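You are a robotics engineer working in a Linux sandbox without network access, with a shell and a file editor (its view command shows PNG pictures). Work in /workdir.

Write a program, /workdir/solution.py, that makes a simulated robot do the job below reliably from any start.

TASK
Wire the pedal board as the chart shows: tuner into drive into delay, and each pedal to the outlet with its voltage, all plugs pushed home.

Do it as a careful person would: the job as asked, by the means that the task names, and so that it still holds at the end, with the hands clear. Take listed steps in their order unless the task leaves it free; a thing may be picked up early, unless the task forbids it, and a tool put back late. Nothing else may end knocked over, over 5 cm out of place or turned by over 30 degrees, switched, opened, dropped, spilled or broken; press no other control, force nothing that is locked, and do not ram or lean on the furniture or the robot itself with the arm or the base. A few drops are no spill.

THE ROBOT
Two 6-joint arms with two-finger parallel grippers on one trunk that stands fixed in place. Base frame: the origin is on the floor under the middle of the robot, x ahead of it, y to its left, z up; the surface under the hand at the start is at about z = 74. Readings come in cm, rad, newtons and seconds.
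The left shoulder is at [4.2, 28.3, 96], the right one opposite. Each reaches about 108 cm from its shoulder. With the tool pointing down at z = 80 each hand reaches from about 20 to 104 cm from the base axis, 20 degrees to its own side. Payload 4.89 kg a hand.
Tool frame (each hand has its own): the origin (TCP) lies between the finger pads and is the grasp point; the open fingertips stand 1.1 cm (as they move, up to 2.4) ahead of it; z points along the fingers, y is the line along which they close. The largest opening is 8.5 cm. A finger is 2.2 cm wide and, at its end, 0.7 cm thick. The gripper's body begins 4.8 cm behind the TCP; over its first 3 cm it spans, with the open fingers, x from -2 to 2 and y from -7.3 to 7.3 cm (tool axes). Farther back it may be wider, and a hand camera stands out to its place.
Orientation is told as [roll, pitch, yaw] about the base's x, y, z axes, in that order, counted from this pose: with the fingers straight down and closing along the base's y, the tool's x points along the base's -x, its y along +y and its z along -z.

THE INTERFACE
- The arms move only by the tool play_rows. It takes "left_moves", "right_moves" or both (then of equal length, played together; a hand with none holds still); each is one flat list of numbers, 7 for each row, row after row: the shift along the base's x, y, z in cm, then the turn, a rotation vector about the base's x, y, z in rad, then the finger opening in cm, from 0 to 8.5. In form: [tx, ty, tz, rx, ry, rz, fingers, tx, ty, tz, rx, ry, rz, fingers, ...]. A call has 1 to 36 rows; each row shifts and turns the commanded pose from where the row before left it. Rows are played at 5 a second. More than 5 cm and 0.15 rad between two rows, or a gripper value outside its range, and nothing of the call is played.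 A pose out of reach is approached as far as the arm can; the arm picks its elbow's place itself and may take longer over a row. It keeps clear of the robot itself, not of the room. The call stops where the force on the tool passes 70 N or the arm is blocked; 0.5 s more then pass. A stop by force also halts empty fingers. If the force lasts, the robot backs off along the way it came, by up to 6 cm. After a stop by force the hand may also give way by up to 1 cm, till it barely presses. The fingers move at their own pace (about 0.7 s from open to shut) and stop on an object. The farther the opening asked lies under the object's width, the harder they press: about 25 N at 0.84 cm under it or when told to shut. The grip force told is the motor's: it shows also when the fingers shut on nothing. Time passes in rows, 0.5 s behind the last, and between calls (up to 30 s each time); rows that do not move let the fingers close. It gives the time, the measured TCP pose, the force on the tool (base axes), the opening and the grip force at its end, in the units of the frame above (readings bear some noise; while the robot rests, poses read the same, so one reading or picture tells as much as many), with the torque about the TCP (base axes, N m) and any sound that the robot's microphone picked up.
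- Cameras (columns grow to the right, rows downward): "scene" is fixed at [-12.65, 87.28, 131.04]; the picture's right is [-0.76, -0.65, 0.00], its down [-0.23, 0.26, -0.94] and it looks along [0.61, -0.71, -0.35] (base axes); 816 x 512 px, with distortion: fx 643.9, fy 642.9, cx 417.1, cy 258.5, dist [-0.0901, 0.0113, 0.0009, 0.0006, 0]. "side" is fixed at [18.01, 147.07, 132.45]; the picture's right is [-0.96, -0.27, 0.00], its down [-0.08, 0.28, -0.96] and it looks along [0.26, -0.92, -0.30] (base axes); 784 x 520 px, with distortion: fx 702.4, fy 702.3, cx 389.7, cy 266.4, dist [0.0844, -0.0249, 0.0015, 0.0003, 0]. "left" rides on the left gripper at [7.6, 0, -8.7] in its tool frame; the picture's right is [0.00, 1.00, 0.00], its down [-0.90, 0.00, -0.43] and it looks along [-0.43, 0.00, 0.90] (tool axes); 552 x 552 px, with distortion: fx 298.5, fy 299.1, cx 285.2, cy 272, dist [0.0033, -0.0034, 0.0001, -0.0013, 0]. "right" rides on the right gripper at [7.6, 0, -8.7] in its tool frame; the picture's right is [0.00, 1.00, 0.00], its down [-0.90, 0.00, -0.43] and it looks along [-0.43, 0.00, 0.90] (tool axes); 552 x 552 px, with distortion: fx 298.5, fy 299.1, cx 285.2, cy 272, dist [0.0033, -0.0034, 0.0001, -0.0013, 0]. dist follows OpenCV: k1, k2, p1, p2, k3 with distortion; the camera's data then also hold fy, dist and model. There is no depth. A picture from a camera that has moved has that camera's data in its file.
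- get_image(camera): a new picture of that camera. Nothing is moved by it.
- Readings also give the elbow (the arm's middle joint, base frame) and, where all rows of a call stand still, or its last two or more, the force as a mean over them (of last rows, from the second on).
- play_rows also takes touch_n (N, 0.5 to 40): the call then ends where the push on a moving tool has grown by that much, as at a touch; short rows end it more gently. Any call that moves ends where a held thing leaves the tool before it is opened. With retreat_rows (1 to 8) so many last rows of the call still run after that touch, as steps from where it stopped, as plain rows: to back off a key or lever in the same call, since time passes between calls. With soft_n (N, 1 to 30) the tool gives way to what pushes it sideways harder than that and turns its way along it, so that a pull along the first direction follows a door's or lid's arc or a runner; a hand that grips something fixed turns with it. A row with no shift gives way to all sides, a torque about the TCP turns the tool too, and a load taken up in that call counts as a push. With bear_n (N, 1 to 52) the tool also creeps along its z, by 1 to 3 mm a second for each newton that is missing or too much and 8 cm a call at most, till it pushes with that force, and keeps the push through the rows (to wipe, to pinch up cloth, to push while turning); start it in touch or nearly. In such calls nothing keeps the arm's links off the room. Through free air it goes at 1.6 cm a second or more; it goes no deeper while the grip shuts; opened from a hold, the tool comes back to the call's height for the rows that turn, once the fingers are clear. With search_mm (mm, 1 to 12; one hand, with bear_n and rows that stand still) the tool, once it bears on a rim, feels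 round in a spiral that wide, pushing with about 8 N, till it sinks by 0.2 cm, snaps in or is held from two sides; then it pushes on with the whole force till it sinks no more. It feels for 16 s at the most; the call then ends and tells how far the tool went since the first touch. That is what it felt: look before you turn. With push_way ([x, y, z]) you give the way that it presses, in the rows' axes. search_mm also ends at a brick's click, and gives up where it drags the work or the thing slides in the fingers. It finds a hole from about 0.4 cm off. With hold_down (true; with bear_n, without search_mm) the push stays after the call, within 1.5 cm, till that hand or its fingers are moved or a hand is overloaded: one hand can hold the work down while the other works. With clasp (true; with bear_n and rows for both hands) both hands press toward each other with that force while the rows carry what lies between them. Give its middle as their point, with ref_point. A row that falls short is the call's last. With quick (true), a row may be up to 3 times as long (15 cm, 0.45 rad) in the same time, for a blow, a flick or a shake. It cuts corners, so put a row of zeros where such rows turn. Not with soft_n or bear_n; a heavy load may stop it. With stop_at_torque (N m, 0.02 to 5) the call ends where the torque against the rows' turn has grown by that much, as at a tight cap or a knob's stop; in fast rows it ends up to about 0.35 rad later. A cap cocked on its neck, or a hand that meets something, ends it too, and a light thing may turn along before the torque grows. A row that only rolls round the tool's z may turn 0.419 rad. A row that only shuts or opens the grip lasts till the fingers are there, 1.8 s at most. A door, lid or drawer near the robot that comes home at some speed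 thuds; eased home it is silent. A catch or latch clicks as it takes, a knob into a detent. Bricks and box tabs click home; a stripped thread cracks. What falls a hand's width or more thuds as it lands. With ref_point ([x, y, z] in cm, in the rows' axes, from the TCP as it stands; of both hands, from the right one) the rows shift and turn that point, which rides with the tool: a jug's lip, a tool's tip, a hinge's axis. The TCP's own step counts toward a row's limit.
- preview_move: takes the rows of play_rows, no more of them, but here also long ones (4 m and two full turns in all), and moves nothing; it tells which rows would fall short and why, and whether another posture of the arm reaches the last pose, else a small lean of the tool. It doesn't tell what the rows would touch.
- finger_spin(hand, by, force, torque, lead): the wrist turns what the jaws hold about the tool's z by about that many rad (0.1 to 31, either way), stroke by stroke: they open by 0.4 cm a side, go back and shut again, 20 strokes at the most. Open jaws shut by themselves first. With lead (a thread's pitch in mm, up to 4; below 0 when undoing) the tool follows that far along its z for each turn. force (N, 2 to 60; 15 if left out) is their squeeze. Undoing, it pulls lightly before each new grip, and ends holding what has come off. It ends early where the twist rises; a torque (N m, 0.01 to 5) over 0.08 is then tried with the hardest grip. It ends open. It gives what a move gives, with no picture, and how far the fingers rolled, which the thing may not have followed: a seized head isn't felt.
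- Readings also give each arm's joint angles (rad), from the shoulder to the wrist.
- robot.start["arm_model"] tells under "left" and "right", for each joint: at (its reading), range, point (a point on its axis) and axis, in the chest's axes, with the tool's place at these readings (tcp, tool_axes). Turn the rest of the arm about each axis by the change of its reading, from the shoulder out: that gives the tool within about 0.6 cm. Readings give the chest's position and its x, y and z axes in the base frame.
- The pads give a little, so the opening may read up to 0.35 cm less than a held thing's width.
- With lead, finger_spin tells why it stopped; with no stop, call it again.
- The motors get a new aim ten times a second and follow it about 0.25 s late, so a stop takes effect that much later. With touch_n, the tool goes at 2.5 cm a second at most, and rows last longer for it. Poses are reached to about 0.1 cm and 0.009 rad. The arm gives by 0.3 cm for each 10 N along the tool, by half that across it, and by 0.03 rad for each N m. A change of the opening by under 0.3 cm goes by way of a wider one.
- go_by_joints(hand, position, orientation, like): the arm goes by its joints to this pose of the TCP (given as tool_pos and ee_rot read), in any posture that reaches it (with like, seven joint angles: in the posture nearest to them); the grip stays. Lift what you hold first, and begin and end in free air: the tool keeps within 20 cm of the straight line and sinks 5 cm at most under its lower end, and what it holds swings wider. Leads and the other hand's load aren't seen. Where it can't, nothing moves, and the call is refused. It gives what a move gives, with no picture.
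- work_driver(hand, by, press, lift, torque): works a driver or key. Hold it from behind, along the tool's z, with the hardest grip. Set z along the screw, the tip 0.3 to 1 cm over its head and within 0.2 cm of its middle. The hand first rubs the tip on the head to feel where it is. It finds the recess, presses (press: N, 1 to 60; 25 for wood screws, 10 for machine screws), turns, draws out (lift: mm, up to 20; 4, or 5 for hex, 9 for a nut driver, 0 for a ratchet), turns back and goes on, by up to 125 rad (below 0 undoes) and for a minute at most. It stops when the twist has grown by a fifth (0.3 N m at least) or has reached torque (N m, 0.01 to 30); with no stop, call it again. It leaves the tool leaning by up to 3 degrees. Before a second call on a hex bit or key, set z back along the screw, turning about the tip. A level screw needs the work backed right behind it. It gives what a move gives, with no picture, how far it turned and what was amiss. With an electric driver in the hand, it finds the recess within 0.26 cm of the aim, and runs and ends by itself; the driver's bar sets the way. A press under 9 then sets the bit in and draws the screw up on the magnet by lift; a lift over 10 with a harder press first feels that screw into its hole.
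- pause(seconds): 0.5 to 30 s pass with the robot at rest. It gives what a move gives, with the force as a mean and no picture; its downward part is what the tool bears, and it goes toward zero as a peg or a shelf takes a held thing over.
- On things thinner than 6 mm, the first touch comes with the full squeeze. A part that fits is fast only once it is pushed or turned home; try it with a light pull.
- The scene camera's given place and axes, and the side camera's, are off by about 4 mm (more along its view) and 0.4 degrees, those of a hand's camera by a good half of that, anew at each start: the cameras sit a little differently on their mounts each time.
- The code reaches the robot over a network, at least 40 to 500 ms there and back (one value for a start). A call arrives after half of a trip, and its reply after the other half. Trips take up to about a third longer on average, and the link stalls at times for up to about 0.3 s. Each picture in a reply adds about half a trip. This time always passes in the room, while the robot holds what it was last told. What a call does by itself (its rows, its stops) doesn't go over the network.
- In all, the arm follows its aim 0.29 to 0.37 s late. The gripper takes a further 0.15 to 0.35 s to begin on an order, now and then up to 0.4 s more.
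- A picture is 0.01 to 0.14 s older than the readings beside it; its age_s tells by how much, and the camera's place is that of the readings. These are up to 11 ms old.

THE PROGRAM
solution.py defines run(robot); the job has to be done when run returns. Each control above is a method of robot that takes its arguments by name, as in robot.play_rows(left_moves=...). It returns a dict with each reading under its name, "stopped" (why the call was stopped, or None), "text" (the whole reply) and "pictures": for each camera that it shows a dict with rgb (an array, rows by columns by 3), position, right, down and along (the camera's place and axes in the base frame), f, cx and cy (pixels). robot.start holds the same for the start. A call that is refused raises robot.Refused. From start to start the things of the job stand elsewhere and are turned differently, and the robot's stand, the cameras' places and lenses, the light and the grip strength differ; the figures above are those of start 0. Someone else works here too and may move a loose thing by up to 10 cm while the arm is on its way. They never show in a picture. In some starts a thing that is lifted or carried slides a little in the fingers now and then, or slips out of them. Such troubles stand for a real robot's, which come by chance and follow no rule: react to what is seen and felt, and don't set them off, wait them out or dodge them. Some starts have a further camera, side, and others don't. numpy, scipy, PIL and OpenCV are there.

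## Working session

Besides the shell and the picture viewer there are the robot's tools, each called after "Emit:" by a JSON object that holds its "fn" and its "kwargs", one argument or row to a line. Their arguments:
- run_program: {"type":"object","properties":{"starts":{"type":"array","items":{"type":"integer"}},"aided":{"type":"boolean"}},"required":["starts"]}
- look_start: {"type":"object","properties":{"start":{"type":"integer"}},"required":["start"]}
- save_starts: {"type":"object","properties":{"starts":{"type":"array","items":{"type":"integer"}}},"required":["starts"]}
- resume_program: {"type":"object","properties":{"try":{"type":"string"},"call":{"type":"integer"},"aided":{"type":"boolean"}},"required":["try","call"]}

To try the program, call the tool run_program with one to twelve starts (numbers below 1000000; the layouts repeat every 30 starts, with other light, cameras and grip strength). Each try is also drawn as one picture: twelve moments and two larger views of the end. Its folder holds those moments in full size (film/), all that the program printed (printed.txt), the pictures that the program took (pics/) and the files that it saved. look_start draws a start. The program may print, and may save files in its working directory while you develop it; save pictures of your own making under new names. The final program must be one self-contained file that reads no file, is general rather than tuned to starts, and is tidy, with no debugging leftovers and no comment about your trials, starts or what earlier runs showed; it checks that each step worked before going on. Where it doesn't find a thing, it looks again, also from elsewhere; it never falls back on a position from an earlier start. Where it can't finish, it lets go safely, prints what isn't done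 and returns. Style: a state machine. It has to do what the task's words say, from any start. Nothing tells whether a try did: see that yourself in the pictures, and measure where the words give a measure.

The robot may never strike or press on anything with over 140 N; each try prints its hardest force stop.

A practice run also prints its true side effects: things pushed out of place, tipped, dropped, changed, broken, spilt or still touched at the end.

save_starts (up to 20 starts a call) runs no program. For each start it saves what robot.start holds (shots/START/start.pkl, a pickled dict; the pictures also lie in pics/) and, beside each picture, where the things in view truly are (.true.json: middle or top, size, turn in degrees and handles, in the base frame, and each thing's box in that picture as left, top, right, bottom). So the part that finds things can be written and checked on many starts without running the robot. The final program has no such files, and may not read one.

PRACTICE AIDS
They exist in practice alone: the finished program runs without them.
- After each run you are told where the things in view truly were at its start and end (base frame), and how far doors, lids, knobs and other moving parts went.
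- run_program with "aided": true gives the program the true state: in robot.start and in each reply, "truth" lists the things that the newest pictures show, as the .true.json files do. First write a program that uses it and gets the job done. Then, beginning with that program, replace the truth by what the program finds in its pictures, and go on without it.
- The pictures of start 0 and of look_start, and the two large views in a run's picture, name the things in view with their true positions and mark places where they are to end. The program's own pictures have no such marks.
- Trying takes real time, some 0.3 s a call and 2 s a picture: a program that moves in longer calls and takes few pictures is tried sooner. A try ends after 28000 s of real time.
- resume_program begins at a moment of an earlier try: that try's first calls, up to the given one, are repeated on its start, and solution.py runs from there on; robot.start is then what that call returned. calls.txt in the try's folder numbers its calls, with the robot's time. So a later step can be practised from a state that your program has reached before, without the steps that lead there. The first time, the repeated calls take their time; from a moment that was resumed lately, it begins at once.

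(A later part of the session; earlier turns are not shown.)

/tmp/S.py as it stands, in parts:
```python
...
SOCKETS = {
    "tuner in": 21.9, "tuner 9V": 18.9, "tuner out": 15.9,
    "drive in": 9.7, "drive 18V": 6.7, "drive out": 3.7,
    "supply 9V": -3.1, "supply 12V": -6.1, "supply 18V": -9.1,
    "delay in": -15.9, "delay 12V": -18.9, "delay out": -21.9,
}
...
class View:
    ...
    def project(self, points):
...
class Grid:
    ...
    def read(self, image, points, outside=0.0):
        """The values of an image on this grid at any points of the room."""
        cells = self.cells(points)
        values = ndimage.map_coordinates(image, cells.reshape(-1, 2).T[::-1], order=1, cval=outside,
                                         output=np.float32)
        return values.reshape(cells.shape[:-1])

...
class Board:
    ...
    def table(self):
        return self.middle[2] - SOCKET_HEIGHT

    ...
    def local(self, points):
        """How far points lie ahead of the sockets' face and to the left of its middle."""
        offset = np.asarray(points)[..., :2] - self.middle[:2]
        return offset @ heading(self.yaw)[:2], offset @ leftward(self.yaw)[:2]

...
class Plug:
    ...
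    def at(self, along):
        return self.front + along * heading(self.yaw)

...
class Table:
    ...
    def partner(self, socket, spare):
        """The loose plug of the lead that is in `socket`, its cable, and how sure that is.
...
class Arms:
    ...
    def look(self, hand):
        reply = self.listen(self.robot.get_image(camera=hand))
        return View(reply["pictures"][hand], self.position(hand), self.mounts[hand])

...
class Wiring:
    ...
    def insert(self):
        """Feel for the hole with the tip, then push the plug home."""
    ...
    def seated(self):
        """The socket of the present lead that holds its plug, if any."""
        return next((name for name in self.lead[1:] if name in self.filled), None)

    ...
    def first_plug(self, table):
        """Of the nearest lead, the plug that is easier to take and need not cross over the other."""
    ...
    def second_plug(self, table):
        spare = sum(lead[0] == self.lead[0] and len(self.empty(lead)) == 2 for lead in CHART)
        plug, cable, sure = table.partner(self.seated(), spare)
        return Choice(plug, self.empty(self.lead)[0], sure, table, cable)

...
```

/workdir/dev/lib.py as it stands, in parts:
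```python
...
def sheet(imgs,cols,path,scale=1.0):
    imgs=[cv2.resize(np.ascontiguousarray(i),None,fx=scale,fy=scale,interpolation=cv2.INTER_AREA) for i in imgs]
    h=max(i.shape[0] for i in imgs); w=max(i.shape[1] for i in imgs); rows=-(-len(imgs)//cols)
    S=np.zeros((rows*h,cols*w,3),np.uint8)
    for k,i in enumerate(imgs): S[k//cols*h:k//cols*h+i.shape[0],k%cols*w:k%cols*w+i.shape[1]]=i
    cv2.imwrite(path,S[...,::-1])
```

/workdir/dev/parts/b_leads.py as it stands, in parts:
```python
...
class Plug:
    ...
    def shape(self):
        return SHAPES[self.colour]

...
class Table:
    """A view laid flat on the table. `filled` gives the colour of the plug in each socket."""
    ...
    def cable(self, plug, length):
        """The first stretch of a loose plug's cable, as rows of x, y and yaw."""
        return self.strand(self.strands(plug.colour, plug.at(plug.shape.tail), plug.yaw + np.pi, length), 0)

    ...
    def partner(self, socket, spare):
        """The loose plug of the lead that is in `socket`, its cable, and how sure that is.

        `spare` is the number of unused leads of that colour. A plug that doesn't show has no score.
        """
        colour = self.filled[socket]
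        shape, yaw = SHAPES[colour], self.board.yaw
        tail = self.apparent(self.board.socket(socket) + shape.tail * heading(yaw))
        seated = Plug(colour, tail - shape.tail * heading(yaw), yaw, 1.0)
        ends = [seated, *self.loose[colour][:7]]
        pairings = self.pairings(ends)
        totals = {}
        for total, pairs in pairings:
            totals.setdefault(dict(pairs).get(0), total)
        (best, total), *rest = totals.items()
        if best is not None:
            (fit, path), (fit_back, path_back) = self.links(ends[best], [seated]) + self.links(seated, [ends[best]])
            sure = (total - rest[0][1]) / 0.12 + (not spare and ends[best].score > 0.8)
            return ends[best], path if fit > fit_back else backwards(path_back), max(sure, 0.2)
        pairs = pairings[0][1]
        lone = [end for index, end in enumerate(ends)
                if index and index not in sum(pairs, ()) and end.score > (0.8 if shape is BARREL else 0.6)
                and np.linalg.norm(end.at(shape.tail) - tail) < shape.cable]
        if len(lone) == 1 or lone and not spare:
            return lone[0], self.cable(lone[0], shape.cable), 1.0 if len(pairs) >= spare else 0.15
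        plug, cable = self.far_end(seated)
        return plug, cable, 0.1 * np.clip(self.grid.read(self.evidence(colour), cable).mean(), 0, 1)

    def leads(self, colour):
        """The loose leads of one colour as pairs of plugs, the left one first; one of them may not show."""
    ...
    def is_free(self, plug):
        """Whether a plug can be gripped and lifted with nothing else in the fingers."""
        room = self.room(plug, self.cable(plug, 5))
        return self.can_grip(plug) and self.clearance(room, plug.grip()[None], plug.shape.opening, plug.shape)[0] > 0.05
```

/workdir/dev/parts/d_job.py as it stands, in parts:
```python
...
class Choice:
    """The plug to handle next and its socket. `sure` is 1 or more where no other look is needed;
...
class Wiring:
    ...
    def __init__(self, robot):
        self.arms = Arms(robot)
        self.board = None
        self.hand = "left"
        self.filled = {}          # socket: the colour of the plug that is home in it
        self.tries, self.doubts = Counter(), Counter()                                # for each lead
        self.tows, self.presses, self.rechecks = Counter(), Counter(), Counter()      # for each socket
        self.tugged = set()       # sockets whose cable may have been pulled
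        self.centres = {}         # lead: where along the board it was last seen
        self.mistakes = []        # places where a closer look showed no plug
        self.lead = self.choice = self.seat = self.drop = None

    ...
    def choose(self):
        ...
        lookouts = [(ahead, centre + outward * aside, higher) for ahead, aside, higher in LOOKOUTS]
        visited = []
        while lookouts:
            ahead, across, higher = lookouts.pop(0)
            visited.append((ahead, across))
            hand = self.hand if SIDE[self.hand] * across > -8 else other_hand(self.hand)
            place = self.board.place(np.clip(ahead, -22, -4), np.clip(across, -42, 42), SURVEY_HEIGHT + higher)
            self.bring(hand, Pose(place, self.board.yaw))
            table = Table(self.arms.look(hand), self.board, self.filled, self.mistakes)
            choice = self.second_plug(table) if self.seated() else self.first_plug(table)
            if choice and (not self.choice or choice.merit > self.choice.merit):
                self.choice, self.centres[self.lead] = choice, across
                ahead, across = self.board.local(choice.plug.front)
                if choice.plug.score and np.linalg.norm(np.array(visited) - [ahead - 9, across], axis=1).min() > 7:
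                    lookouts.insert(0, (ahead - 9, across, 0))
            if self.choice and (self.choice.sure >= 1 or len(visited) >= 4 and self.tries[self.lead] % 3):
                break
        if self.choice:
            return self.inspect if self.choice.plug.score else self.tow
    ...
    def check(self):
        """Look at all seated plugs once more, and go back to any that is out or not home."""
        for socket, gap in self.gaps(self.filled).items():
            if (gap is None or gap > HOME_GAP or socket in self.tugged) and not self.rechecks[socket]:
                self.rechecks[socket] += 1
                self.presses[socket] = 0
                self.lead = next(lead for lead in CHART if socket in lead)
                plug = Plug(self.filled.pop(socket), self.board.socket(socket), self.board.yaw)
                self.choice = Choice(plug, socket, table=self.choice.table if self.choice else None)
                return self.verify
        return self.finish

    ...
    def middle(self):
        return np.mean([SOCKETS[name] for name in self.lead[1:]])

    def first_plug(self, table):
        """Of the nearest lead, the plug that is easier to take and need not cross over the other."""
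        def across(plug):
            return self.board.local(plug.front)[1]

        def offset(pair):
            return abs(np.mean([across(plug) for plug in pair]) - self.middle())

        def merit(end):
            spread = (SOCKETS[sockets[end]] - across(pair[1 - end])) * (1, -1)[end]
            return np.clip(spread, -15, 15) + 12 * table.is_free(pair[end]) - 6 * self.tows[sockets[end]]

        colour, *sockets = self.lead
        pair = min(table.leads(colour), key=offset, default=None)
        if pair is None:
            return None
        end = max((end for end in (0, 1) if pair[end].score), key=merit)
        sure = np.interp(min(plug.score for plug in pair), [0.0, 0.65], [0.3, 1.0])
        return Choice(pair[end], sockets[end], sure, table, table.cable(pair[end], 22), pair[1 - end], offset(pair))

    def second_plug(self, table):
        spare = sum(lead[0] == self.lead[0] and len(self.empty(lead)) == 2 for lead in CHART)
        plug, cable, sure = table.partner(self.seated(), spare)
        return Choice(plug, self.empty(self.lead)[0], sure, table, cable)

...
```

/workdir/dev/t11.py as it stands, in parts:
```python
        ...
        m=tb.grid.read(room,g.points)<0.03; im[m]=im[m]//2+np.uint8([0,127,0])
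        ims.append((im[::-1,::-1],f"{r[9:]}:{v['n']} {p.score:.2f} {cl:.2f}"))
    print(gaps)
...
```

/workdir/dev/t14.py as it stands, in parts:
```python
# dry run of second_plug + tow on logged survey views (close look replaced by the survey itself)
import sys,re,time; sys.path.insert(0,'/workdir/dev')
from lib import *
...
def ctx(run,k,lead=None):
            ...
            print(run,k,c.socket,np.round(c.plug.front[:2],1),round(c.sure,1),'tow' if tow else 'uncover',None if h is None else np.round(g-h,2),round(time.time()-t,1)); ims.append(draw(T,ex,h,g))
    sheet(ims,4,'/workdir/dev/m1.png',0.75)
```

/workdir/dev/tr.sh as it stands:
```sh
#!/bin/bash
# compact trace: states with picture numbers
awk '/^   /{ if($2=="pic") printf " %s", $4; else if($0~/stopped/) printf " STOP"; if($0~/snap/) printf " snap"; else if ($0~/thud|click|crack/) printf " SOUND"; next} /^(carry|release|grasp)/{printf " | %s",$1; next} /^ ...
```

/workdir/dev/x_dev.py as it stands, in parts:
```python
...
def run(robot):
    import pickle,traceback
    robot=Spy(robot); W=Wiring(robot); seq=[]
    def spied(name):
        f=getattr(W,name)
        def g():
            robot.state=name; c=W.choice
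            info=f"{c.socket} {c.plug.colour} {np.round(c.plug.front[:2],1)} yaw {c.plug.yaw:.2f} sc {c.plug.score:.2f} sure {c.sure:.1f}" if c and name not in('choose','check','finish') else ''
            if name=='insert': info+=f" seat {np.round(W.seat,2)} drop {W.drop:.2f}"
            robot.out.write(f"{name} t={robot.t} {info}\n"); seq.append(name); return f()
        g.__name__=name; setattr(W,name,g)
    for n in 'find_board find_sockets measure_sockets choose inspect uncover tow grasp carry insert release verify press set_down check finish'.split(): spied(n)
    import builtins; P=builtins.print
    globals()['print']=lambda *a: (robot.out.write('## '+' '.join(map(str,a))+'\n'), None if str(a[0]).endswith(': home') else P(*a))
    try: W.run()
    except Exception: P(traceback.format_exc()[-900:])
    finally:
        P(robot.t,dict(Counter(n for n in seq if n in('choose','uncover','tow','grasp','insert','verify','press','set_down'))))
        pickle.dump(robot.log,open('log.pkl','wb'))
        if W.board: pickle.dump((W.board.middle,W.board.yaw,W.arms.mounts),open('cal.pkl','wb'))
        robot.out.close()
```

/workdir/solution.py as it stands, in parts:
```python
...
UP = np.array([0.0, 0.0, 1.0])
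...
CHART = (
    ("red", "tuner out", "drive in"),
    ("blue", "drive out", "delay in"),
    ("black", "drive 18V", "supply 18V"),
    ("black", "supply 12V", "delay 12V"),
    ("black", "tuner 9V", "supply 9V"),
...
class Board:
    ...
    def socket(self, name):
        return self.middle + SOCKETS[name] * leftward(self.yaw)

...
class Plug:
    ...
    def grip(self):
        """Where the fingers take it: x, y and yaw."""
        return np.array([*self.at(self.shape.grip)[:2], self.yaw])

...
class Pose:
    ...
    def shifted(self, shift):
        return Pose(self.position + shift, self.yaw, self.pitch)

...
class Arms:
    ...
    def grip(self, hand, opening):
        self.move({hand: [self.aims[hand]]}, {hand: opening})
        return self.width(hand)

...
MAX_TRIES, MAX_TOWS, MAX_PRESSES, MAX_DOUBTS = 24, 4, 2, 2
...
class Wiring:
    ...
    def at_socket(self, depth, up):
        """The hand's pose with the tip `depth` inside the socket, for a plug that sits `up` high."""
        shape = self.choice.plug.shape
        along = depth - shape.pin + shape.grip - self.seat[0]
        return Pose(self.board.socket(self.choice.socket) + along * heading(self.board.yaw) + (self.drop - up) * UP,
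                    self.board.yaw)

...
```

```bash
cd /workdir; cat > dev/t17.py <<'E'
# draw choices (plug, cable, partner) and all loose plugs of the lead's colour
import sys,time; sys.path.insert(0,'/workdir/dev')
from t14 import *
ims=[]
for a in sys.argv[1:]:
    run,ks=a.split(':')
    for k in map(int,ks.split(',')):
        W,T=ctx(run,k); c=W.second_plug(T) if W.seated() else W.first_plug(T)
        v=T.view; im=cv2.resize(v.rgb,None,fx=2,fy=2); z=T.board.table+0.5
        P=lambda p: tuple(int(2*x) for x in v.project([p[0],p[1],z]))
        for p in T.loose[W.lead[0]]: cv2.putText(im,f'{p.score:.2f}',P(p.front),0,0.6,(0,120,0),2)
        if c:
            cv2.polylines(im,[np.int32([P(x) for x in c.cable])],False,(255,255,0),1); cv2.circle(im,P(c.plug.at(-1.5)),22,(0,255,0),2)
            if c.partner: cv2.circle(im,P(c.partner.at(-1.5)),22,(255,0,255),2)
            cv2.putText(im,f'{run} #{k} {c.socket} s{c.sure:.2f} off {c.offset:.0f}',(10,130),0,0.9,(0,0,255),2)
        ims.append(im[100:760])
sheet(ims,2,'/workdir/dev/m1.png',0.8)
E
OMP_NUM_THREADS=1 timeout 550 python3 dev/t17.py 006_start12:34 006_start8:32 007_start13:24 007_start7:27,31 006_start3:30 2>&1 | tail -20
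```

```text
(no output)
```

View /workdir/dev/m1.png

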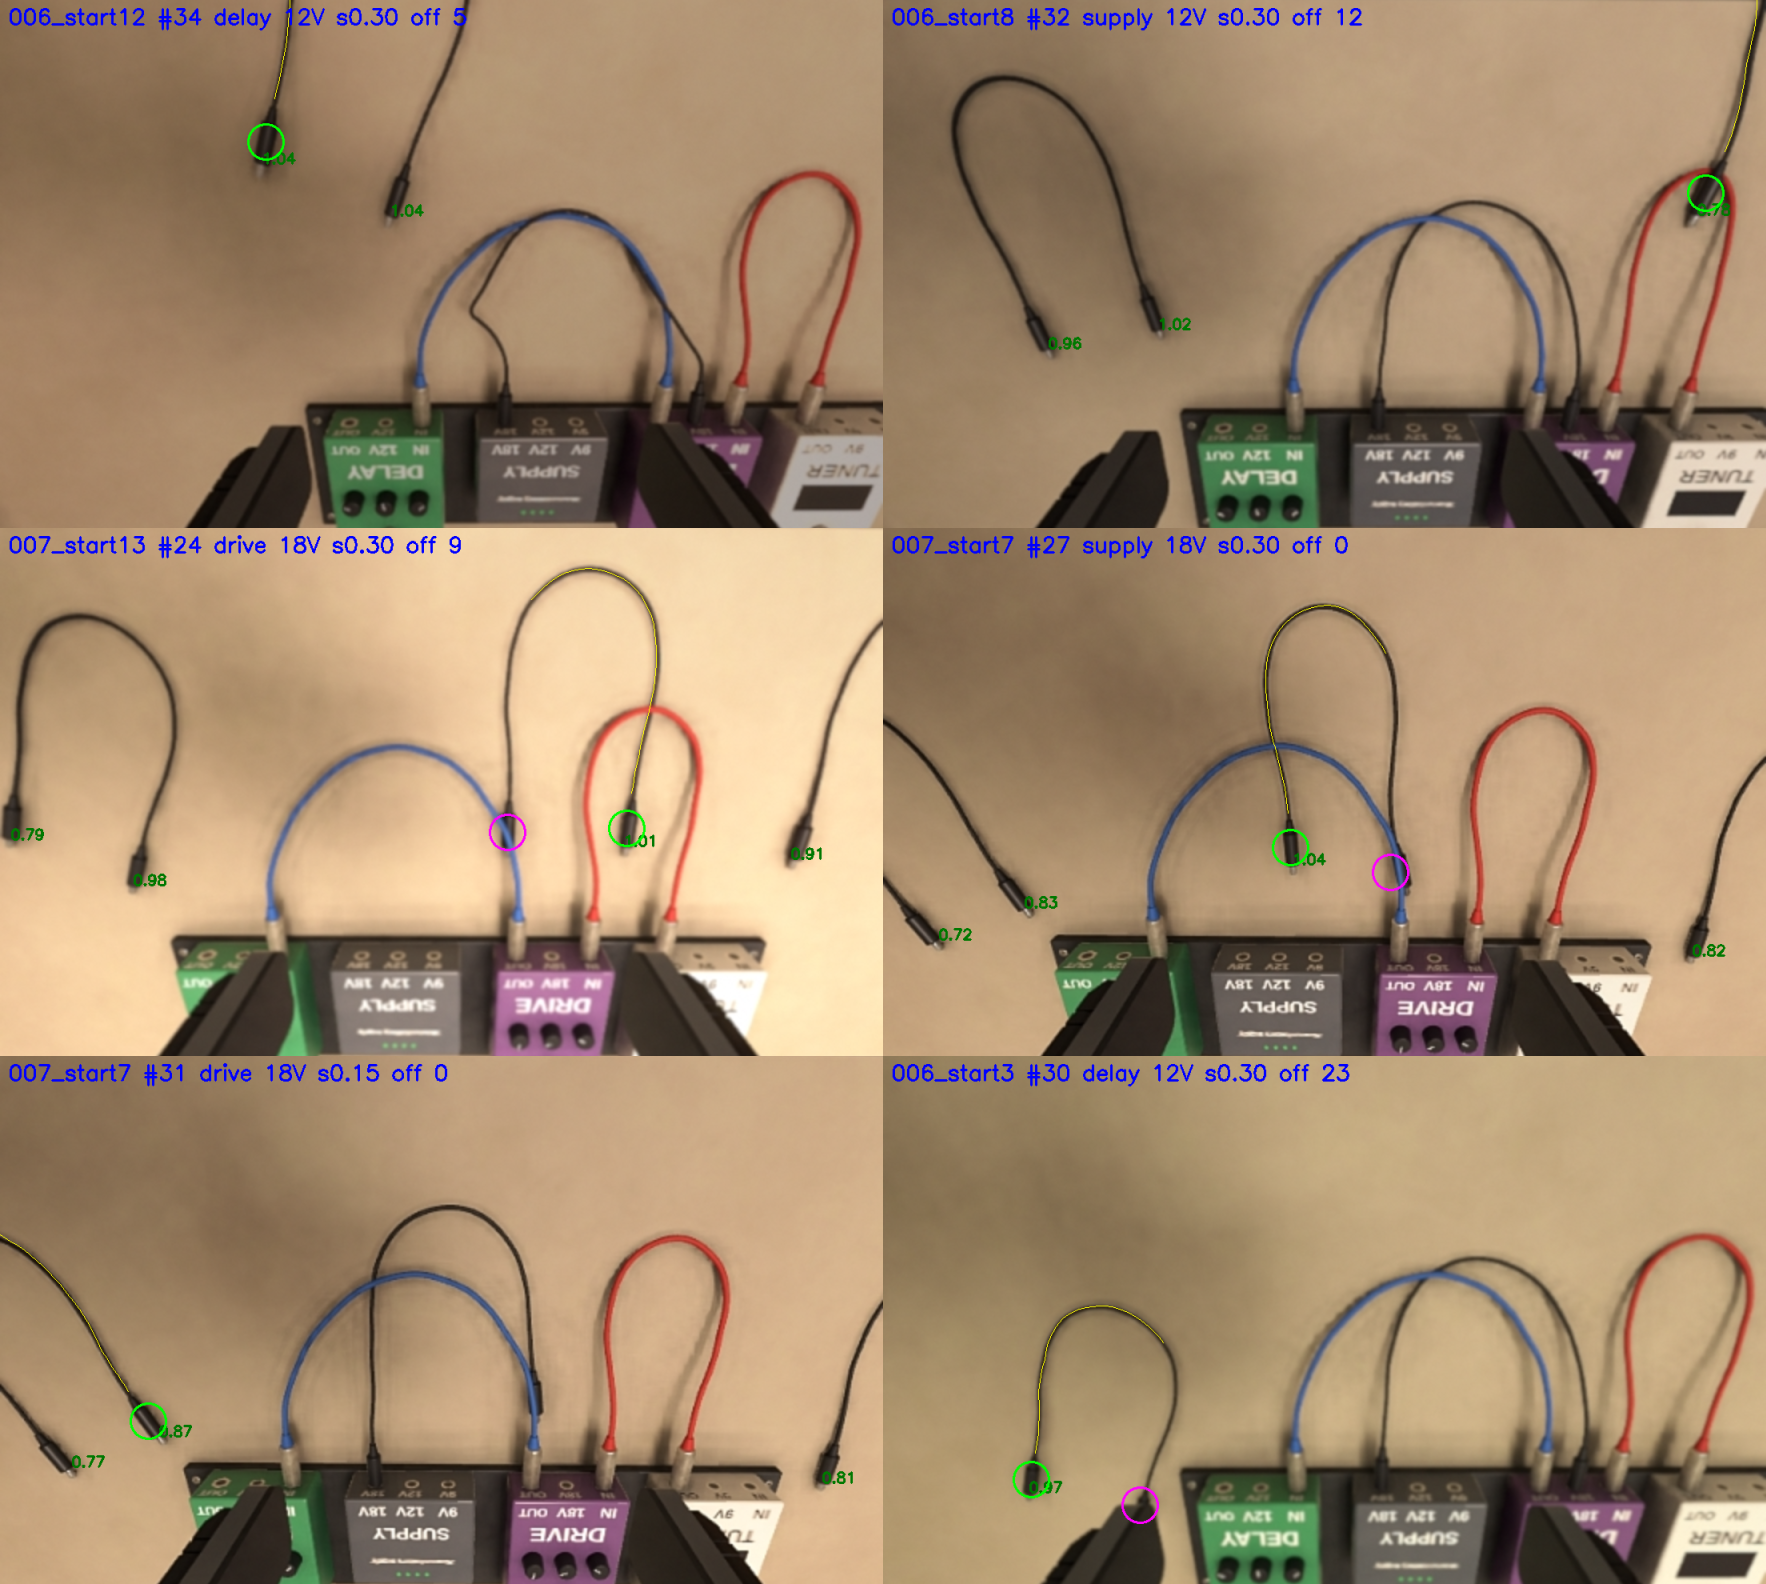

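```bash
cd /workdir; kill -- -$(cat /tmp/bash_jobs.1000/eb44bd540a34/pid) 2>/dev/null; cat /tmp/a.txt | tail -n +7; cat /tmp/b.txt | tail -n +9
python3 - <<'E'
import re
p='dev/parts/b_leads.py'; s=open(p).read()
old="""        if len(lone) == 1 or lone and not spare:
            return lone[0], self.cable(lone[0], shape.cable), 1.0 if len(pairs) >= spare else 0.15
"""
new="""        if lone and (not spare or len(lone) == 1 and len(pairs) >= spare):
            return lone[0], self.cable(lone[0], shape.cable), 1.0
"""
assert old in s; open(p,'w').write(s.replace(old,new))
p='dev/parts/d_job.py'; s=open(p).read()
a=s.index("    def first_plug"); b=s.index("    def second_plug")
s=s[:a]+'''    def first_plug(self, table):
        """Of the nearest lead, the plug that is easier to take and need not cross over the other."""
        def across(plug):
            return self.board.local(plug.front)[1]

        def ease(pair, end):
            spread = (SOCKETS[sockets[end]] - across(pair[1 - end])) * (1, -1)[end]
            return np.clip(spread, -15, 15) + 12 * table.is_free(pair[end]) - 6 * self.tows[sockets[end]]

        def choice(pair):
            end = max((end for end in (0, 1) if pair[end].score), key=lambda end: ease(pair, end))
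            sure = np.interp(min(plug.score for plug in pair), [0.0, 0.65], [0.3, 1.0])
            offset = abs(np.mean([across(plug) for plug in pair]) - self.middle())
            return Choice(pair[end], sockets[end], sure, table, table.cable(pair[end], 22), pair[1 - end], offset)

        colour, *sockets = self.lead
        return max(map(choice, table.leads(colour)), key=lambda choice: choice.merit, default=None)

'''+s[b:]
s=s.replace("self.lead = self.choice = self.seat = self.drop = None","self.lead = self.survey = self.choice = self.seat = self.drop = None")
s=s.replace("""            table = Table(self.arms.look(hand), self.board, self.filled, self.mistakes)
            choice = self.second_plug(table) if self.seated() else self.first_plug(table)
""","""            self.survey = Table(self.arms.look(hand), self.board, self.filled, self.mistakes)
            choice = self.second_plug(self.survey) if self.seated() else self.first_plug(self.survey)
""")
s=s.replace("Choice(plug, socket, table=self.choice.table if self.choice else None)","Choice(plug, socket, table=self.survey)")
open(p,'w').write(s)
E
grep -n "filled" dev/parts/b_leads.py | head -20
```

```text
007_start14 3.8/3.8(12s) 3.7/3.7(7s) 4.7/3.7(10s)
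007_start15 3.5/3.5(12s) 3.1/3.1(11s) #33[1st supply 12V [ 66. -27.] s1.0/1.0] 3.4/3.4(6s) 3.4/3.4(6s) #42[1st supply 9V [62. 30.] s0.3/1.0 same] 3.5/2.5(7s)
005_start1 2.9/1.5(13s) 3.5/1.5(13s) 3.7/2.9(7s) 4.5/3.3(8s)
106:    """A view laid flat on the table. `filled` gives the colour of the plug in each socket."""
108:    def __init__(self, view, board, filled, mistakes=()):
109:        self.view, self.board, self.filled = view, board, filled
120:        for name, colour in filled.items():
275:        colour = self.filled[socket]
356:        for name, colour in self.filled.items():
```

```bash
cd /workdir; cat > dev/x_sab.py <<'E'
def sabotage(W,robot):
    rng=np.random.default_rng(int(abs(robot.start['right_tool_pos'][0])*100))
    modes=['deaf','shallow','shallow','pull','dropcarry','droplift','doubt','tug','none','dropinsert']; rng.shuffle(modes)
    plan=dict(zip([n for l in CHART for n in l[1:]],modes)); A=W.arms
    def take(m):
        s=W.choice.socket
        if plan.get(s)==m: plan[s]=None; robot.out.write(f'## SAB {m} {s}\n'); return True
    ph,rel,car,ins,mv=W.push_home,W.release,W.carry,W.insert,A.move
    def push_home(up):
        if take('shallow'): A.move({W.hand:[W.at_socket(W.choice.plug.shape.pin-0.3,up)]},step=0.35,rest=2,touch_n=5)
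        else: ph(up)
    def release():
        if take('deaf'): A.snapped=False; W.presses[W.choice.socket]=0; L=A.listen; A.listen=lambda r:r; r=rel(); A.listen=L; return r
        if take('pull'): A.snapped=False; r=rel(); W.presses[W.choice.socket]=MAX_PRESSES; W.choice.plug.front,W.choice.plug.yaw=W.board.socket(W.choice.socket),W.board.yaw; return W.press
        if take('tug'): W.tugged.add(W.choice.socket)
        return rel()
    def slip(): A.grip(W.hand,2.2); A.grip(W.hand,0)
    def carry():
        if take('doubt'): return W.set_down
        if take('droplift'): A.move({W.hand:[A.aims[W.hand].shifted(3*UP)]}); slip()
        if take('dropcarry'):
            def move(paths,*a,**k):
                A.move=mv; r=mv(paths,*a,**k); slip(); return r
            A.move=move
        return car()
    def insert():
        if take('dropinsert'): slip()
        return ins()
    W.push_home,W.release,W.carry,W.insert=push_home,release,carry,insert
E
sed -i 's/robot=Spy(robot); W=Wiring(robot); seq=\[\]/robot=Spy(robot); W=Wiring(robot); seq=[]\n    if "sabotage" in globals(): sabotage(W,robot)/' dev/x_dev.py
cat > dev/build.sh <<'E'
#!/bin/bash
cd /workdir; cat dev/parts/[a-w]_*.py > solution.py; [ "$1" = final ] || cat dev/x_dev.py >> solution.py; [ "$1" = sab ] && cat dev/x_sab.py >> solution.py; python3 -c "import ast;ast.parse(open('solution.py').read())"; wc -l solution.py
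E
dev/build.sh
```

```text
1437 solution.py
```

Emit:
{"fn": "run_program", "kwargs": {
  "starts": [40,41,42,43,33,37,46,49,38,45]
}}

```text
start 40: the program ran to its end; ended at 472 s after 238 calls; force stops 0; side effects: none; picture: runs/008_start40/film.png
truly, at the start (base frame, cm): red patch lead middle [46.9, 12.0, 74.4]; jack plug middle [56.6, 21.0, 74.7], turned -68.0 degrees; jack plug middle [59.5, 11.2, 74.7], turned -69.0 degrees; blue patch lead middle [41.8, -0.7, 74.1]; jack plug middle [54.3, 1.9, 74.7], turned -100.0 degrees; jack plug middle [52.7, -7.4, 74.7], turned -100.0 degrees; power lead middle [56.3, 23.7, 74.2]; power plug middle [67.3, 28.3, 74.6], turned -91.0 degrees; power plug middle [67.1, 18.7, 74.6], turned -91.0 degrees; power lead middle [52.5, 4.4, 74.2]; power plug middle [64.2, 6.1, 74.6], turned -105.0 degrees; power plug middle [61.7, -3.1, 74.6], turned -105.0 degrees; power lead middle [54.1, -13.3, 74.2]; power plug middle [66.5, -13.6, 74.6], turned -121.0 degrees; power plug middle [61.5, -21.8, 74.6], turned -121.0 degrees
truly, at the end (base frame, cm): red patch lead middle [59.0, 14.7, 75.8]; jack plug middle [70.7, 18.0, 77.4], turned -90.0 degrees; jack plug middle [70.7, 11.8, 77.4], turned -90.0 degrees; blue patch lead middle [59.8, -3.7, 75.7]; jack plug middle [70.7, 5.8, 77.4], turned -90.0 degrees; jack plug middle [70.6, -13.8, 77.4], turned -90.0 degrees; power lead middle [60.4, 9.9, 76.4]; power plug middle [70.1, 21.0, 77.4], turned -90.0 degrees; power plug middle [70.1, -1.0, 77.4], turned -90.0 degrees; power lead middle [59.7, 0.6, 75.5]; power plug middle [70.1, 8.8, 77.4], turned -90.0 degrees; power plug middle [70.1, -7.0, 77.4], turned -90.0 degrees; power lead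 middle [59.6, -11.4, 75.7]; power plug middle [70.1, -4.0, 77.4], turned -90.0 degrees; power plug middle [70.1, -16.8, 77.4], turned -90.0 degrees
All ten plugs are home.
471.7 {'choose': 15, 'grasp': 10, 'insert': 10, 'uncover': 4, 'tow': 3}

start 41: the program ran to its end; ended at 367 s after 194 calls; force stops 0; side effects: none; picture: runs/008_start41/film.png
truly, at the start (base frame, cm): red patch lead middle [51.4, 15.1, 74.3]; jack plug middle [61.9, 22.3, 74.7], turned -77.0 degrees; jack plug middle [64.0, 12.9, 74.7], turned -77.0 degrees; blue patch lead middle [55.3, -6.8, 74.4]; jack plug middle [65.0, 1.5, 74.7], turned -72.0 degrees; jack plug middle [68.0, -7.7, 74.7], turned -72.0 degrees; power lead middle [71.2, 33.9, 74.2]; power plug middle [77.1, 44.2, 74.6], turned -54.0 degrees; power plug middle [82.8, 36.5, 74.6], turned -54.0 degrees; power lead middle [53.0, -0.2, 74.2]; power plug middle [62.8, 6.4, 74.6], turned -79.0 degrees; power plug middle [64.6, -3.0, 74.6], turned -79.0 degrees; power lead middle [55.5, -19.5, 74.2]; power plug middle [66.2, -14.4, 74.6], turned -88.0 degrees; power plug middle [66.5, -24.0, 74.6], turned -88.0 degrees
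truly, at the end (base frame, cm): red patch lead middle [64.0, 14.8, 75.7]; jack plug middle [75.7, 18.0, 77.4], turned -90.0 degrees; jack plug middle [75.7, 11.8, 77.4], turned -90.0 degrees; blue patch lead middle [64.8, -4.1, 75.8]; jack plug middle [75.7, 5.8, 77.4], turned -90.0 degrees; jack plug middle [75.7, -13.8, 77.4], turned -90.0 degrees; power lead middle [65.4, 10.2, 76.2]; power plug middle [75.1, 21.0, 77.4], turned -90.0 degrees; power plug middle [75.1, -1.0, 77.4], turned -90.0 degrees; power lead middle [64.7, 0.3, 75.5]; power plug middle [75.1, 8.8, 77.4], turned -90.0 degrees; power plug middle [75.1, -7.0, 77.4], turned -90.0 degrees; power lead middle [64.5, -10.1, 75.7]; power plug middle [75.1, -4.0, 77.4], turned -90.0 degrees; power plug middle [75.1, -16.8, 77.4], turned -90.0 degrees
All ten plugs are home.
367.0 {'choose': 12, 'grasp': 10, 'insert': 10, 'uncover': 1, 'tow': 1}

start 42: the program ran to its end; ended at 419 s after 206 calls; force stops 0; side effects: none; picture: runs/008_start42/film.png
truly, at the start (base frame, cm): red patch lead middle [54.3, 18.0, 74.3]; jack plug middle [67.0, 16.9, 74.7], turned -117.0 degrees; jack plug middle [62.7, 8.3, 74.7], turned -117.0 degrees; blue patch lead middle [56.3, -14.0, 74.8]; jack plug middle [68.8, -11.5, 74.7], turned -101.0 degrees; jack plug middle [67.0, -20.8, 74.7], turned -101.0 degrees; power lead middle [61.8, 20.2, 74.7]; power plug middle [67.0, 30.8, 74.6], turned -51.0 degrees; power plug middle [73.0, 23.4, 74.6], turned -51.0 degrees; power lead middle [58.6, -8.4, 74.2]; power plug middle [70.4, -6.7, 74.6], turned -105.0 degrees; power plug middle [67.9, -15.9, 74.6], turned -105.0 degrees; power lead middle [47.1, -20.5, 74.0]; power plug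 middle [59.0, -20.2, 74.6], turned -112.0 degrees; power plug middle [55.4, -29.0, 74.6], turned -112.0 degrees
truly, at the end (base frame, cm): red patch lead middle [64.0, 9.8, 75.7]; jack plug middle [75.7, 13.0, 77.4], turned -90.0 degrees; jack plug middle [75.7, 6.8, 77.4], turned -90.0 degrees; blue patch lead middle [64.9, -8.8, 75.8]; jack plug middle [75.7, 0.8, 77.4], turned -90.0 degrees; jack plug middle [75.7, -18.8, 77.4], turned -90.0 degrees; power lead middle [65.6, 5.5, 76.3]; power plug middle [75.1, -6.0, 77.4], turned -90.0 degrees; power plug middle [75.1, 16.0, 77.4], turned 90.0 degrees; power lead middle [65.5, -6.5, 75.9]; power plug middle [75.1, 3.8, 77.4], turned -90.0 degrees; power plug middle [75.1, -12.0, 77.4], turned -90.0 degrees; power lead middle [64.5, -15.1, 75.7]; power plug middle [75.1, -9.0, 77.4], turned -89.0 degrees; power plug middle [75.1, -21.8, 77.4], turned -90.0 degrees
All ten plugs are home.
419.3 {'choose': 13, 'grasp': 10, 'insert': 10, 'uncover': 2, 'tow': 1}

start 43: the program ran to its end; ended at 390 s after 206 calls; force stops 0; side effects: none; picture: runs/008_start43/film.png
truly, at the start (base frame, cm): red patch lead middle [66.0, 17.1, 74.4]; jack plug middle [78.2, 20.8, 74.7], turned -95.0 degrees; jack plug middle [77.4, 11.2, 74.7], turned -95.0 degrees; blue patch lead middle [62.9, -16.2, 74.4]; jack plug middle [73.9, -9.7, 74.7], turned -81.0 degrees; jack plug middle [75.3, -19.1, 74.7], turned -82.0 degrees; power lead middle [66.6, 33.4, 74.2]; power plug middle [77.4, 38.1, 74.6], turned -90.0 degrees; power plug middle [77.4, 28.5, 74.6], turned -90.0 degrees; power lead middle [65.6, 9.6, 74.2]; power plug middle [76.4, 14.5, 74.6], turned -89.0 degrees; power plug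 middle [76.5, 4.9, 74.6], turned -89.0 degrees; power lead middle [68.2, -25.2, 74.2]; power plug middle [80.1, -25.5, 74.6], turned -115.0 degrees; power plug middle [75.9, -34.2, 74.6], turned -115.0 degrees
truly, at the end (base frame, cm): red patch lead middle [74.1, 14.0, 75.7]; jack plug middle [85.7, 18.0, 77.4], turned -90.0 degrees; jack plug middle [85.7, 11.8, 77.4], turned -90.0 degrees; blue patch lead middle [74.9, -4.0, 75.7]; jack plug middle [85.7, 5.8, 77.4], turned -90.0 degrees; jack plug middle [85.7, -13.8, 77.4], turned -90.0 degrees; power lead middle [75.4, 10.0, 76.3]; power plug middle [85.1, 21.0, 77.4], turned -90.0 degrees; power plug middle [85.1, -1.0, 77.4], turned -90.0 degrees; power lead middle [75.0, 2.5, 75.8]; power plug middle [85.1, 8.8, 77.4], turned -90.0 degrees; power plug middle [85.1, -7.0, 77.4], turned -90.0 degrees; power lead middle [74.5, -10.2, 75.7]; power plug middle [85.1, -4.0, 77.4], turned -90.0 degrees; power plug middle [85.1, -16.8, 77.4], turned -90.0 degrees
All ten plugs are home.
390.4 {'choose': 13, 'grasp': 10, 'insert': 10, 'uncover': 2, 'tow': 2}

start 33: the program ran to its end; ended at 356 s after 194 calls; force stops 0; side effects: none; picture: runs/008_start33/film.png
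truly, at the start (base frame, cm): red patch lead middle [50.2, 10.8, 74.4]; jack plug middle [63.0, 11.8, 74.7], turned -108.0 degrees; jack plug middle [60.0, 2.7, 74.7], turned -105.0 degrees; blue patch lead middle [52.4, -16.8, 74.3]; jack plug middle [62.1, -8.4, 74.7], turned -71.0 degrees; jack plug middle [65.2, -17.5, 74.7], turned -71.0 degrees; power lead middle [62.2, 40.9, 74.2]; power plug middle [73.9, 42.6, 74.6], turned -106.0 degrees; power plug middle [71.3, 33.3, 74.6], turned -106.0 degrees; power lead middle [50.8, 1.1, 74.2]; power plug middle [61.2, 6.9, 74.6], turned -87.0 degrees; power plug middle [62.1, -2.7, 74.6], turned -85.0 degrees; power lead middle [64.0, -29.0, 74.2]; power plug middle [75.9, -28.4, 74.6], turned -111.0 degrees; power plug middle [72.5, -37.3, 74.6], turned -111.0 degrees
truly, at the end (base frame, cm): red patch lead middle [59.0, 14.8, 75.7]; jack plug middle [70.7, 18.0, 77.4], turned -90.0 degrees; jack plug middle [70.7, 11.8, 77.4], turned -90.0 degrees; blue patch lead middle [59.8, -3.9, 75.8]; jack plug middle [70.7, 5.8, 77.4], turned -90.0 degrees; jack plug middle [70.7, -13.8, 77.4], turned -90.0 degrees; power lead middle [60.4, 10.1, 76.3]; power plug middle [70.1, 21.0, 77.4], turned -90.0 degrees; power plug middle [70.1, -1.0, 77.4], turned -90.0 degrees; power lead middle [59.8, 0.4, 75.5]; power plug middle [70.1, 8.8, 77.4], turned -90.0 degrees; power plug middle [70.1, -7.0, 77.4], turned -90.0 degrees; power lead middle [59.5, -10.5, 75.7]; power plug middle [70.1, -4.0, 77.4], turned -90.0 degrees; power plug middle [70.1, -16.8, 77.4], turned -90.0 degrees
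All ten plugs are home.
356.0 {'choose': 12, 'grasp': 10, 'insert': 10, 'uncover': 1, 'tow': 1}

start 37: the program ran to its end; ended at 522 s after 220 calls; force stops 0; side effects: none; picture: runs/008_start37/film.png
truly, at the start (base frame, cm): red patch lead middle [50.5, 17.1, 74.3]; jack plug middle [62.9, 20.2, 74.7], turned -98.0 degrees; jack plug middle [61.6, 10.7, 74.7], turned -98.0 degrees; blue patch lead middle [57.9, -18.8, 74.3]; jack plug middle [66.4, -9.2, 74.7], turned -64.0 degrees; jack plug middle [70.7, -17.8, 74.7], turned -63.0 degrees; power lead middle [65.3, 36.7, 74.2]; power plug middle [76.0, 42.0, 74.6], turned -88.0 degrees; power plug middle [76.4, 32.4, 74.6], turned -88.0 degrees; power lead middle [58.1, 3.9, 74.2]; power plug middle [69.7, 6.6, 74.6], turned -101.0 degrees; power plug middle [67.9, -2.8, 74.6], turned -101.0 degrees; power lead middle [63.9, -34.7, 74.2]; power plug middle [72.3, -26.3, 74.6], turned -69.0 degrees; power plug middle [75.8, -35.3, 74.6], turned -69.0 degrees
truly, at the end (base frame, cm): red patch lead middle [64.0, 14.8, 75.7]; jack plug middle [75.7, 18.0, 77.4], turned -90.0 degrees; jack plug middle [75.7, 11.8, 77.4], turned -90.0 degrees; blue patch lead middle [64.8, -3.9, 75.8]; jack plug middle [75.7, 5.8, 77.4], turned -90.0 degrees; jack plug middle [75.7, -13.8, 77.4], turned -90.0 degrees; power lead middle [65.4, 10.1, 76.3]; power plug middle [75.1, 21.0, 77.4], turned -90.0 degrees; power plug middle [75.1, -1.0, 77.4], turned -90.0 degrees; power lead middle [64.8, 0.5, 75.5]; power plug middle [75.1, 8.8, 77.4], turned -90.0 degrees; power plug middle [75.1, -7.0, 77.4], turned -90.0 degrees; power lead middle [64.5, -10.4, 75.7]; power plug middle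 [75.1, -4.0, 77.4], turned -90.0 degrees; power plug middle [75.1, -16.8, 77.4], turned -90.0 degrees
All ten plugs are home.
521.6 {'choose': 14, 'grasp': 10, 'insert': 10, 'uncover': 3, 'tow': 2}

start 46: the program ran to its end; ended at 497 s after 224 calls; force stops 0; side effects: none; picture: runs/008_start46/film.png
truly, at the start (base frame, cm): red patch lead middle [44.9, 18.5, 74.3]; jack plug middle [57.6, 19.9, 74.7], turned -106.0 degrees; jack plug middle [55.0, 10.6, 74.7], turned -106.0 degrees; blue patch lead middle [52.6, -9.3, 74.3]; jack plug middle [65.3, -8.4, 74.7], turned -108.0 degrees; jack plug middle [62.4, -17.5, 74.7], turned -108.0 degrees; power lead middle [63.8, 36.5, 74.2]; power plug middle [72.7, 44.4, 74.6], turned -72.0 degrees; power plug middle [75.6, 35.3, 74.6], turned -72.0 degrees; power lead middle [56.0, 0.9, 74.2]; power plug middle [66.8, 5.9, 74.6], turned -89.0 degrees; power plug middle [66.9, -3.7, 74.6], turned -89.0 degrees; power lead middle [58.6, -30.6, 74.2]; power plug middle [69.9, -26.9, 74.6], turned -96.0 degrees; power plug middle [68.9, -36.5, 74.6], turned -96.0 degrees
truly, at the end (base frame, cm): red patch lead middle [59.0, 14.8, 75.7]; jack plug middle [70.7, 18.0, 77.4], turned -90.0 degrees; jack plug middle [70.7, 11.8, 77.4], turned -90.0 degrees; blue patch lead middle [59.8, -3.9, 75.8]; jack plug middle [70.7, 5.8, 77.4], turned -90.0 degrees; jack plug middle [70.7, -13.8, 77.4], turned -90.0 degrees; power lead middle [60.4, 10.1, 76.3]; power plug middle [70.1, 21.0, 77.4], turned -90.0 degrees; power plug middle [70.1, -1.0, 77.4], turned -90.0 degrees; power lead middle [59.9, 0.5, 75.4]; power plug middle [70.1, 8.8, 77.4], turned -90.0 degrees; power plug middle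 [70.1, -7.0, 77.4], turned -90.0 degrees; power lead middle [59.5, -10.4, 75.6]; power plug middle [70.1, -4.0, 77.4], turned -90.0 degrees; power plug middle [70.1, -16.8, 77.4], turned -90.0 degrees
All ten plugs are home.
497.1 {'choose': 14, 'grasp': 10, 'insert': 10, 'tow': 2, 'uncover': 1}

start 49: the program ran to its end; ended at 413 s after 182 calls; force stops 0; side effects: none; picture: runs/008_start49/film.png
truly, at the start (base frame, cm): red patch lead middle [57.3, 0.9, 74.4]; jack plug middle [69.1, 5.8, 74.7], turned -90.0 degrees; jack plug middle [69.1, -3.9, 74.7], turned -90.0 degrees; blue patch lead middle [60.4, -19.3, 74.3]; jack plug middle [71.3, -12.7, 74.7], turned -81.0 degrees; jack plug middle [72.8, -22.2, 74.7], turned -81.0 degrees; power lead middle [73.2, 36.6, 74.2]; power plug middle [84.8, 39.3, 74.6], turned -100.0 degrees; power plug middle [83.1, 29.9, 74.6], turned -100.0 degrees; power lead middle [57.7, -4.3, 74.2]; power plug middle [68.4, 0.6, 74.6], turned -89.0 degrees; power plug middle [68.6, -9.0, 74.6], turned -89.0 degrees; power lead middle [68.7, -43.5, 74.2]; power plug middle [75.5, -33.8, 74.6], turned -59.0 degrees; power plug middle [80.5, -42.0, 74.6], turned -58.0 degrees
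truly, at the end (base frame, cm): red patch lead middle [69.0, 9.9, 75.7]; jack plug middle [80.7, 13.0, 77.4], turned -90.0 degrees; jack plug middle [80.7, 6.8, 77.4], turned -90.0 degrees; blue patch lead middle [69.8, -9.0, 75.8]; jack plug middle [80.7, 0.8, 77.4], turned -90.0 degrees; jack plug middle [80.7, -18.8, 77.4], turned -90.0 degrees; power lead middle [70.4, 5.1, 76.2]; power plug middle [80.1, 16.0, 77.4], turned -90.0 degrees; power plug middle [80.1, -6.0, 77.4], turned -90.0 degrees; power lead middle [69.7, -3.7, 75.6]; power plug middle [80.1, 3.8, 77.4], turned -90.0 degrees; power plug middle [80.1, -12.0, 77.4], turned -90.0 degrees; power lead middle [69.5, -15.4, 75.6]; power plug middle [80.1, -9.0, 77.4], turned -90.0 degrees; power plug middle [80.1, -21.8, 77.4], turned -90.0 degrees
All ten plugs are home.
412.7 {'choose': 11, 'grasp': 10, 'insert': 10}

start 38: the program ran to its end; ended at 429 s after 218 calls; force stops 0; side effects: none; picture: runs/008_start38/film.png
truly, at the start (base frame, cm): red patch lead middle [48.0, 16.8, 74.3]; jack plug middle [59.5, 21.4, 74.7], turned -85.0 degrees; jack plug middle [60.3, 11.9, 74.7], turned -85.0 degrees; blue patch lead middle [45.5, -6.0, 74.3]; jack plug middle [58.0, -8.1, 74.7], turned -122.0 degrees; jack plug middle [53.0, -16.3, 74.7], turned -122.0 degrees; power lead middle [34.8, 23.2, 73.5]; power plug middle [44.9, 29.2, 74.6], turned -83.0 degrees; power plug middle [46.1, 19.9, 74.6], turned -82.0 degrees; power lead middle [49.1, 5.9, 74.2]; power plug middle [60.8, 8.2, 74.6], turned -103.0 degrees; power plug middle [58.6, -1.2, 74.6], turned -103.0 degrees; power lead middle [47.6, -31.8, 74.2]; power plug middle [57.4, -25.2, 74.6], turned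 -80.0 degrees; power plug middle [59.2, -34.6, 74.6], turned -80.0 degrees; wiring chart middle [95.0, 6.8, 87.3], turned -88.0 degrees
truly, at the end (base frame, cm): red patch lead middle [53.9, 16.0, 75.8]; jack plug middle [65.7, 18.0, 77.4], turned -90.0 degrees; jack plug middle [65.7, 11.8, 77.4], turned -90.0 degrees; blue patch lead middle [54.8, -3.9, 75.8]; jack plug middle [65.7, 5.8, 77.4], turned -90.0 degrees; jack plug middle [65.7, -13.8, 77.4], turned -90.0 degrees; power lead middle [55.5, 10.3, 76.4]; power plug middle [65.1, 21.0, 77.4], turned -90.0 degrees; power plug middle [65.1, -1.0, 77.4], turned -90.0 degrees; power lead middle [54.8, 0.5, 75.5]; power plug middle [65.1, 8.8, 77.4], turned -90.0 degrees; power plug middle [65.1, -7.0, 77.4], turned -90.0 degrees; power lead middle [54.5, -10.2, 75.7]; power plug middle [65.1, -4.0, 77.4], turned -90.0 degrees; power plug middle [65.1, -16.8, 77.4], turned -90.0 degrees
All ten plugs are home.
428.8 {'choose': 14, 'grasp': 10, 'insert': 10, 'uncover': 3, 'tow': 3}

start 45: the program ran to its end; ended at 389 s after 206 calls; force stops 0; side effects: none; picture: runs/008_start45/film.png
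truly, at the start (base frame, cm): red patch lead middle [46.3, 15.0, 74.4]; jack plug middle [56.7, 21.2, 74.7], turned -85.0 degrees; jack plug middle [59.3, 11.9, 74.7], turned -82.0 degrees; blue patch lead middle [43.3, -19.9, 74.3]; jack plug middle [51.5, -10.1, 74.7], turned -62.0 degrees; jack plug middle [56.1, -18.5, 74.7], turned -62.0 degrees; power lead middle [52.6, 40.1, 74.2]; power plug middle [64.4, 39.5, 74.6], turned -116.0 degrees; power plug middle [60.2, 31.0, 74.6], turned -116.0 degrees; power lead middle [47.5, 13.2, 74.2]; power plug middle [59.1, 17.0, 74.6], turned -96.0 degrees; power plug middle [57.5, 7.3, 74.6], turned -88.0 degrees; power lead middle [54.4, -27.6, 74.2]; power plug middle [66.3, -26.9, 74.6], turned -110.0 degrees; power plug middle [62.9, -35.9, 74.6], turned -110.0 degrees; wiring chart middle [93.4, 1.5, 87.3], turned -86.0 degrees
truly, at the end (base frame, cm): red patch lead middle [54.3, 13.4, 75.7]; jack plug middle [65.7, 18.0, 77.4], turned -90.0 degrees; jack plug middle [65.7, 11.8, 77.4], turned -90.0 degrees; blue patch lead middle [54.9, -4.0, 75.6]; jack plug middle [65.7, 5.8, 77.4], turned -90.0 degrees; jack plug middle [65.7, -13.8, 77.4], turned -90.0 degrees; power lead middle [55.4, 10.0, 76.2]; power plug middle [65.1, 21.0, 77.4], turned -90.0 degrees; power plug middle [65.1, -1.0, 77.4], turned -90.0 degrees; power lead middle [54.9, 1.9, 75.7]; power plug middle [65.1, 8.8, 77.4], turned -90.0 degrees; power plug middle [65.1, -7.0, 77.4], turned -90.0 degrees; power lead middle [54.5, -10.3, 75.7]; power plug middle [65.1, -4.0, 77.4], turned -90.0 degrees; power plug middle [65.1, -16.8, 77.4], turned -90.0 degrees
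All ten plugs are home.
389.3 {'choose': 13, 'grasp': 10, 'insert': 10, 'uncover': 2, 'tow': 2}
```

```bash
cd /workdir; ls runs/008_start40; dev/tr.sh 008_start40 | cut -c1-260; cat dev/t13.py; OMP_NUM_THREADS=1 python3 dev/t13.py 008_start40 008_start42
```

```text
cal.pkl
calls.txt
film
film.png
log.pkl
pics
printed.txt
solution.py
trace.txt
 | find_board t=0  #1 #2 | find_sockets t=1.6  #3 | measure_sockets t=4.3  #4 #5 #6 #7 #8 #9 #10 #11
choose t=26.6  #12 | inspect  drive in red [60.3 11.5] yaw 0.36 sc 0.96 sure 1.0 #13 | grasp | carry #14 | insert drop 1.77 snap | release | ## drive in: home
choose t=59.0  #15 | inspect  tuner out red [57.3 23. ] yaw 0.71 sc 0.92 sure 4.8 #16 | grasp | carry #17 | insert seat [-0.16  0.05  0.05] drop 1.74 snap | release | ## tuner out: home
choose t=95.1  #18 | inspect  drive out blue [55.1 1.8] yaw -0.17 sc 0.98 sure 1.0 #19 | grasp | carry #20 | insert drop 1.84 snap | release | ## drive out: home
choose t=123.8  #21 | inspect  delay in blue [53.7 -8.4] yaw -0.88 sc 1.00 sure 4.8 #22 | uncover #23
choose t=151.9  #24 | inspect  delay in blue [54.8 -7.7] yaw -0.80 sc 0.98 sure 4.8 #25 | grasp | carry #26 | insert seat [-0.09  0.07  0.05] drop 1.75 snap | release | ## delay in: home
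choose t=182.8  #27 | inspect  supply 18V black [63.1 -3.6] yaw -0.27 sc 1.01 sure 1.0 #28 | grasp | carry #29 | insert drop 1.90 snap | release | ## supply 18V: home
choose t=212.7  #30 | inspect  drive 18V black [64.7 6.1] yaw -0.06 sc 0.69 sure 2.8 #31 | uncover | tow #32
choose t=241.4  #33 | inspect  drive 18V black [60.9 8. ] yaw 0.17 sc 1.00 sure 3.3 #34 | grasp | carry #35 | insert drop 1.86 snap | release | ## drive 18V: home
choose t=270.9  #36 #37 | inspect  supply 12V black [ 67.6 -14.2] yaw 0.00 sc 0.74 sure 1.0 #38 | uncover | tow #39
choose t=301.8  #40 | inspect  supply 12V black [ 66.6 -15.9] yaw 0.05 sc 0.99 sure 1.0 #41 | grasp | carry #42 | insert drop 1.93 snap | release | ## supply 12V: home
choose t=329.4  #43 | inspect  delay 12V black [ 63.4 -22.8] yaw -0.56 sc 1.01 sure 3.6 #44 | grasp | carry #45 | insert drop 1.93 snap | release | ## delay 12V: home
choose t=359.3  #46 #47 | inspect  supply 9V black [68.4 18.7] yaw -0.01 sc 0.86 sure 1.0 #48 | uncover | tow #49
choose t=394.1  #50 | inspect  supply 9V black [61.6 20.4] yaw -0.60 sc 0.98 sure 1.0 #51 | grasp | carry #52 | insert drop 1.84 snap | release | ## supply 9V: home
choose t=424.2  #53 | inspect  tuner 9V black [64.1 28. ] yaw 0.89 sc 0.97 sure 3.6 #54 | grasp | carry #55 | insert drop 1.99 snap | release | ## tuner 9V: home
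choose t=453.2  | check t=453.2  #56 #57 #58 #59 #60 | finish t=468.1  | ## All ten plugs are home.
import sys; sys.path.insert(0,'/workdir/dev')
from lib import *
col={n:l[0] for l in CHART for n in l[1:]}
for run in sys.argv[1:]:
    V,b=runviews(run); out={}
    for v in V:
        if v['state']!='check': continue
        a=b.local(v['view'].position)[1]
        for n in col:
            if -4.5<SOCKETS[n]-a<7.1:
                g=find_gap(v['view'],b,n,col[n]); out.setdefault(n,[]).append(None if g is None else round(float(g),2))
    print(run,' '.join(f"{n.replace(' ','')}{out.get(n)}" for n in col))
008_start40 tunerout[-0.03] drivein[-0.03] driveout[-0.06] delayin[0.09, 0.03] drive18V[-0.04] supply18V[0.02] supply12V[-0.04] delay12V[-0.01, -0.01] tuner9V[-0.07] supply9V[-0.07]
008_start42 tunerout[-0.03] drivein[-0.03] driveout[-0.03] delayin[0.0] drive18V[-0.01] supply18V[-0.01] supply12V[-0.04] delay12V[-0.01] tuner9V[-0.1] supply9V[-0.04]
```

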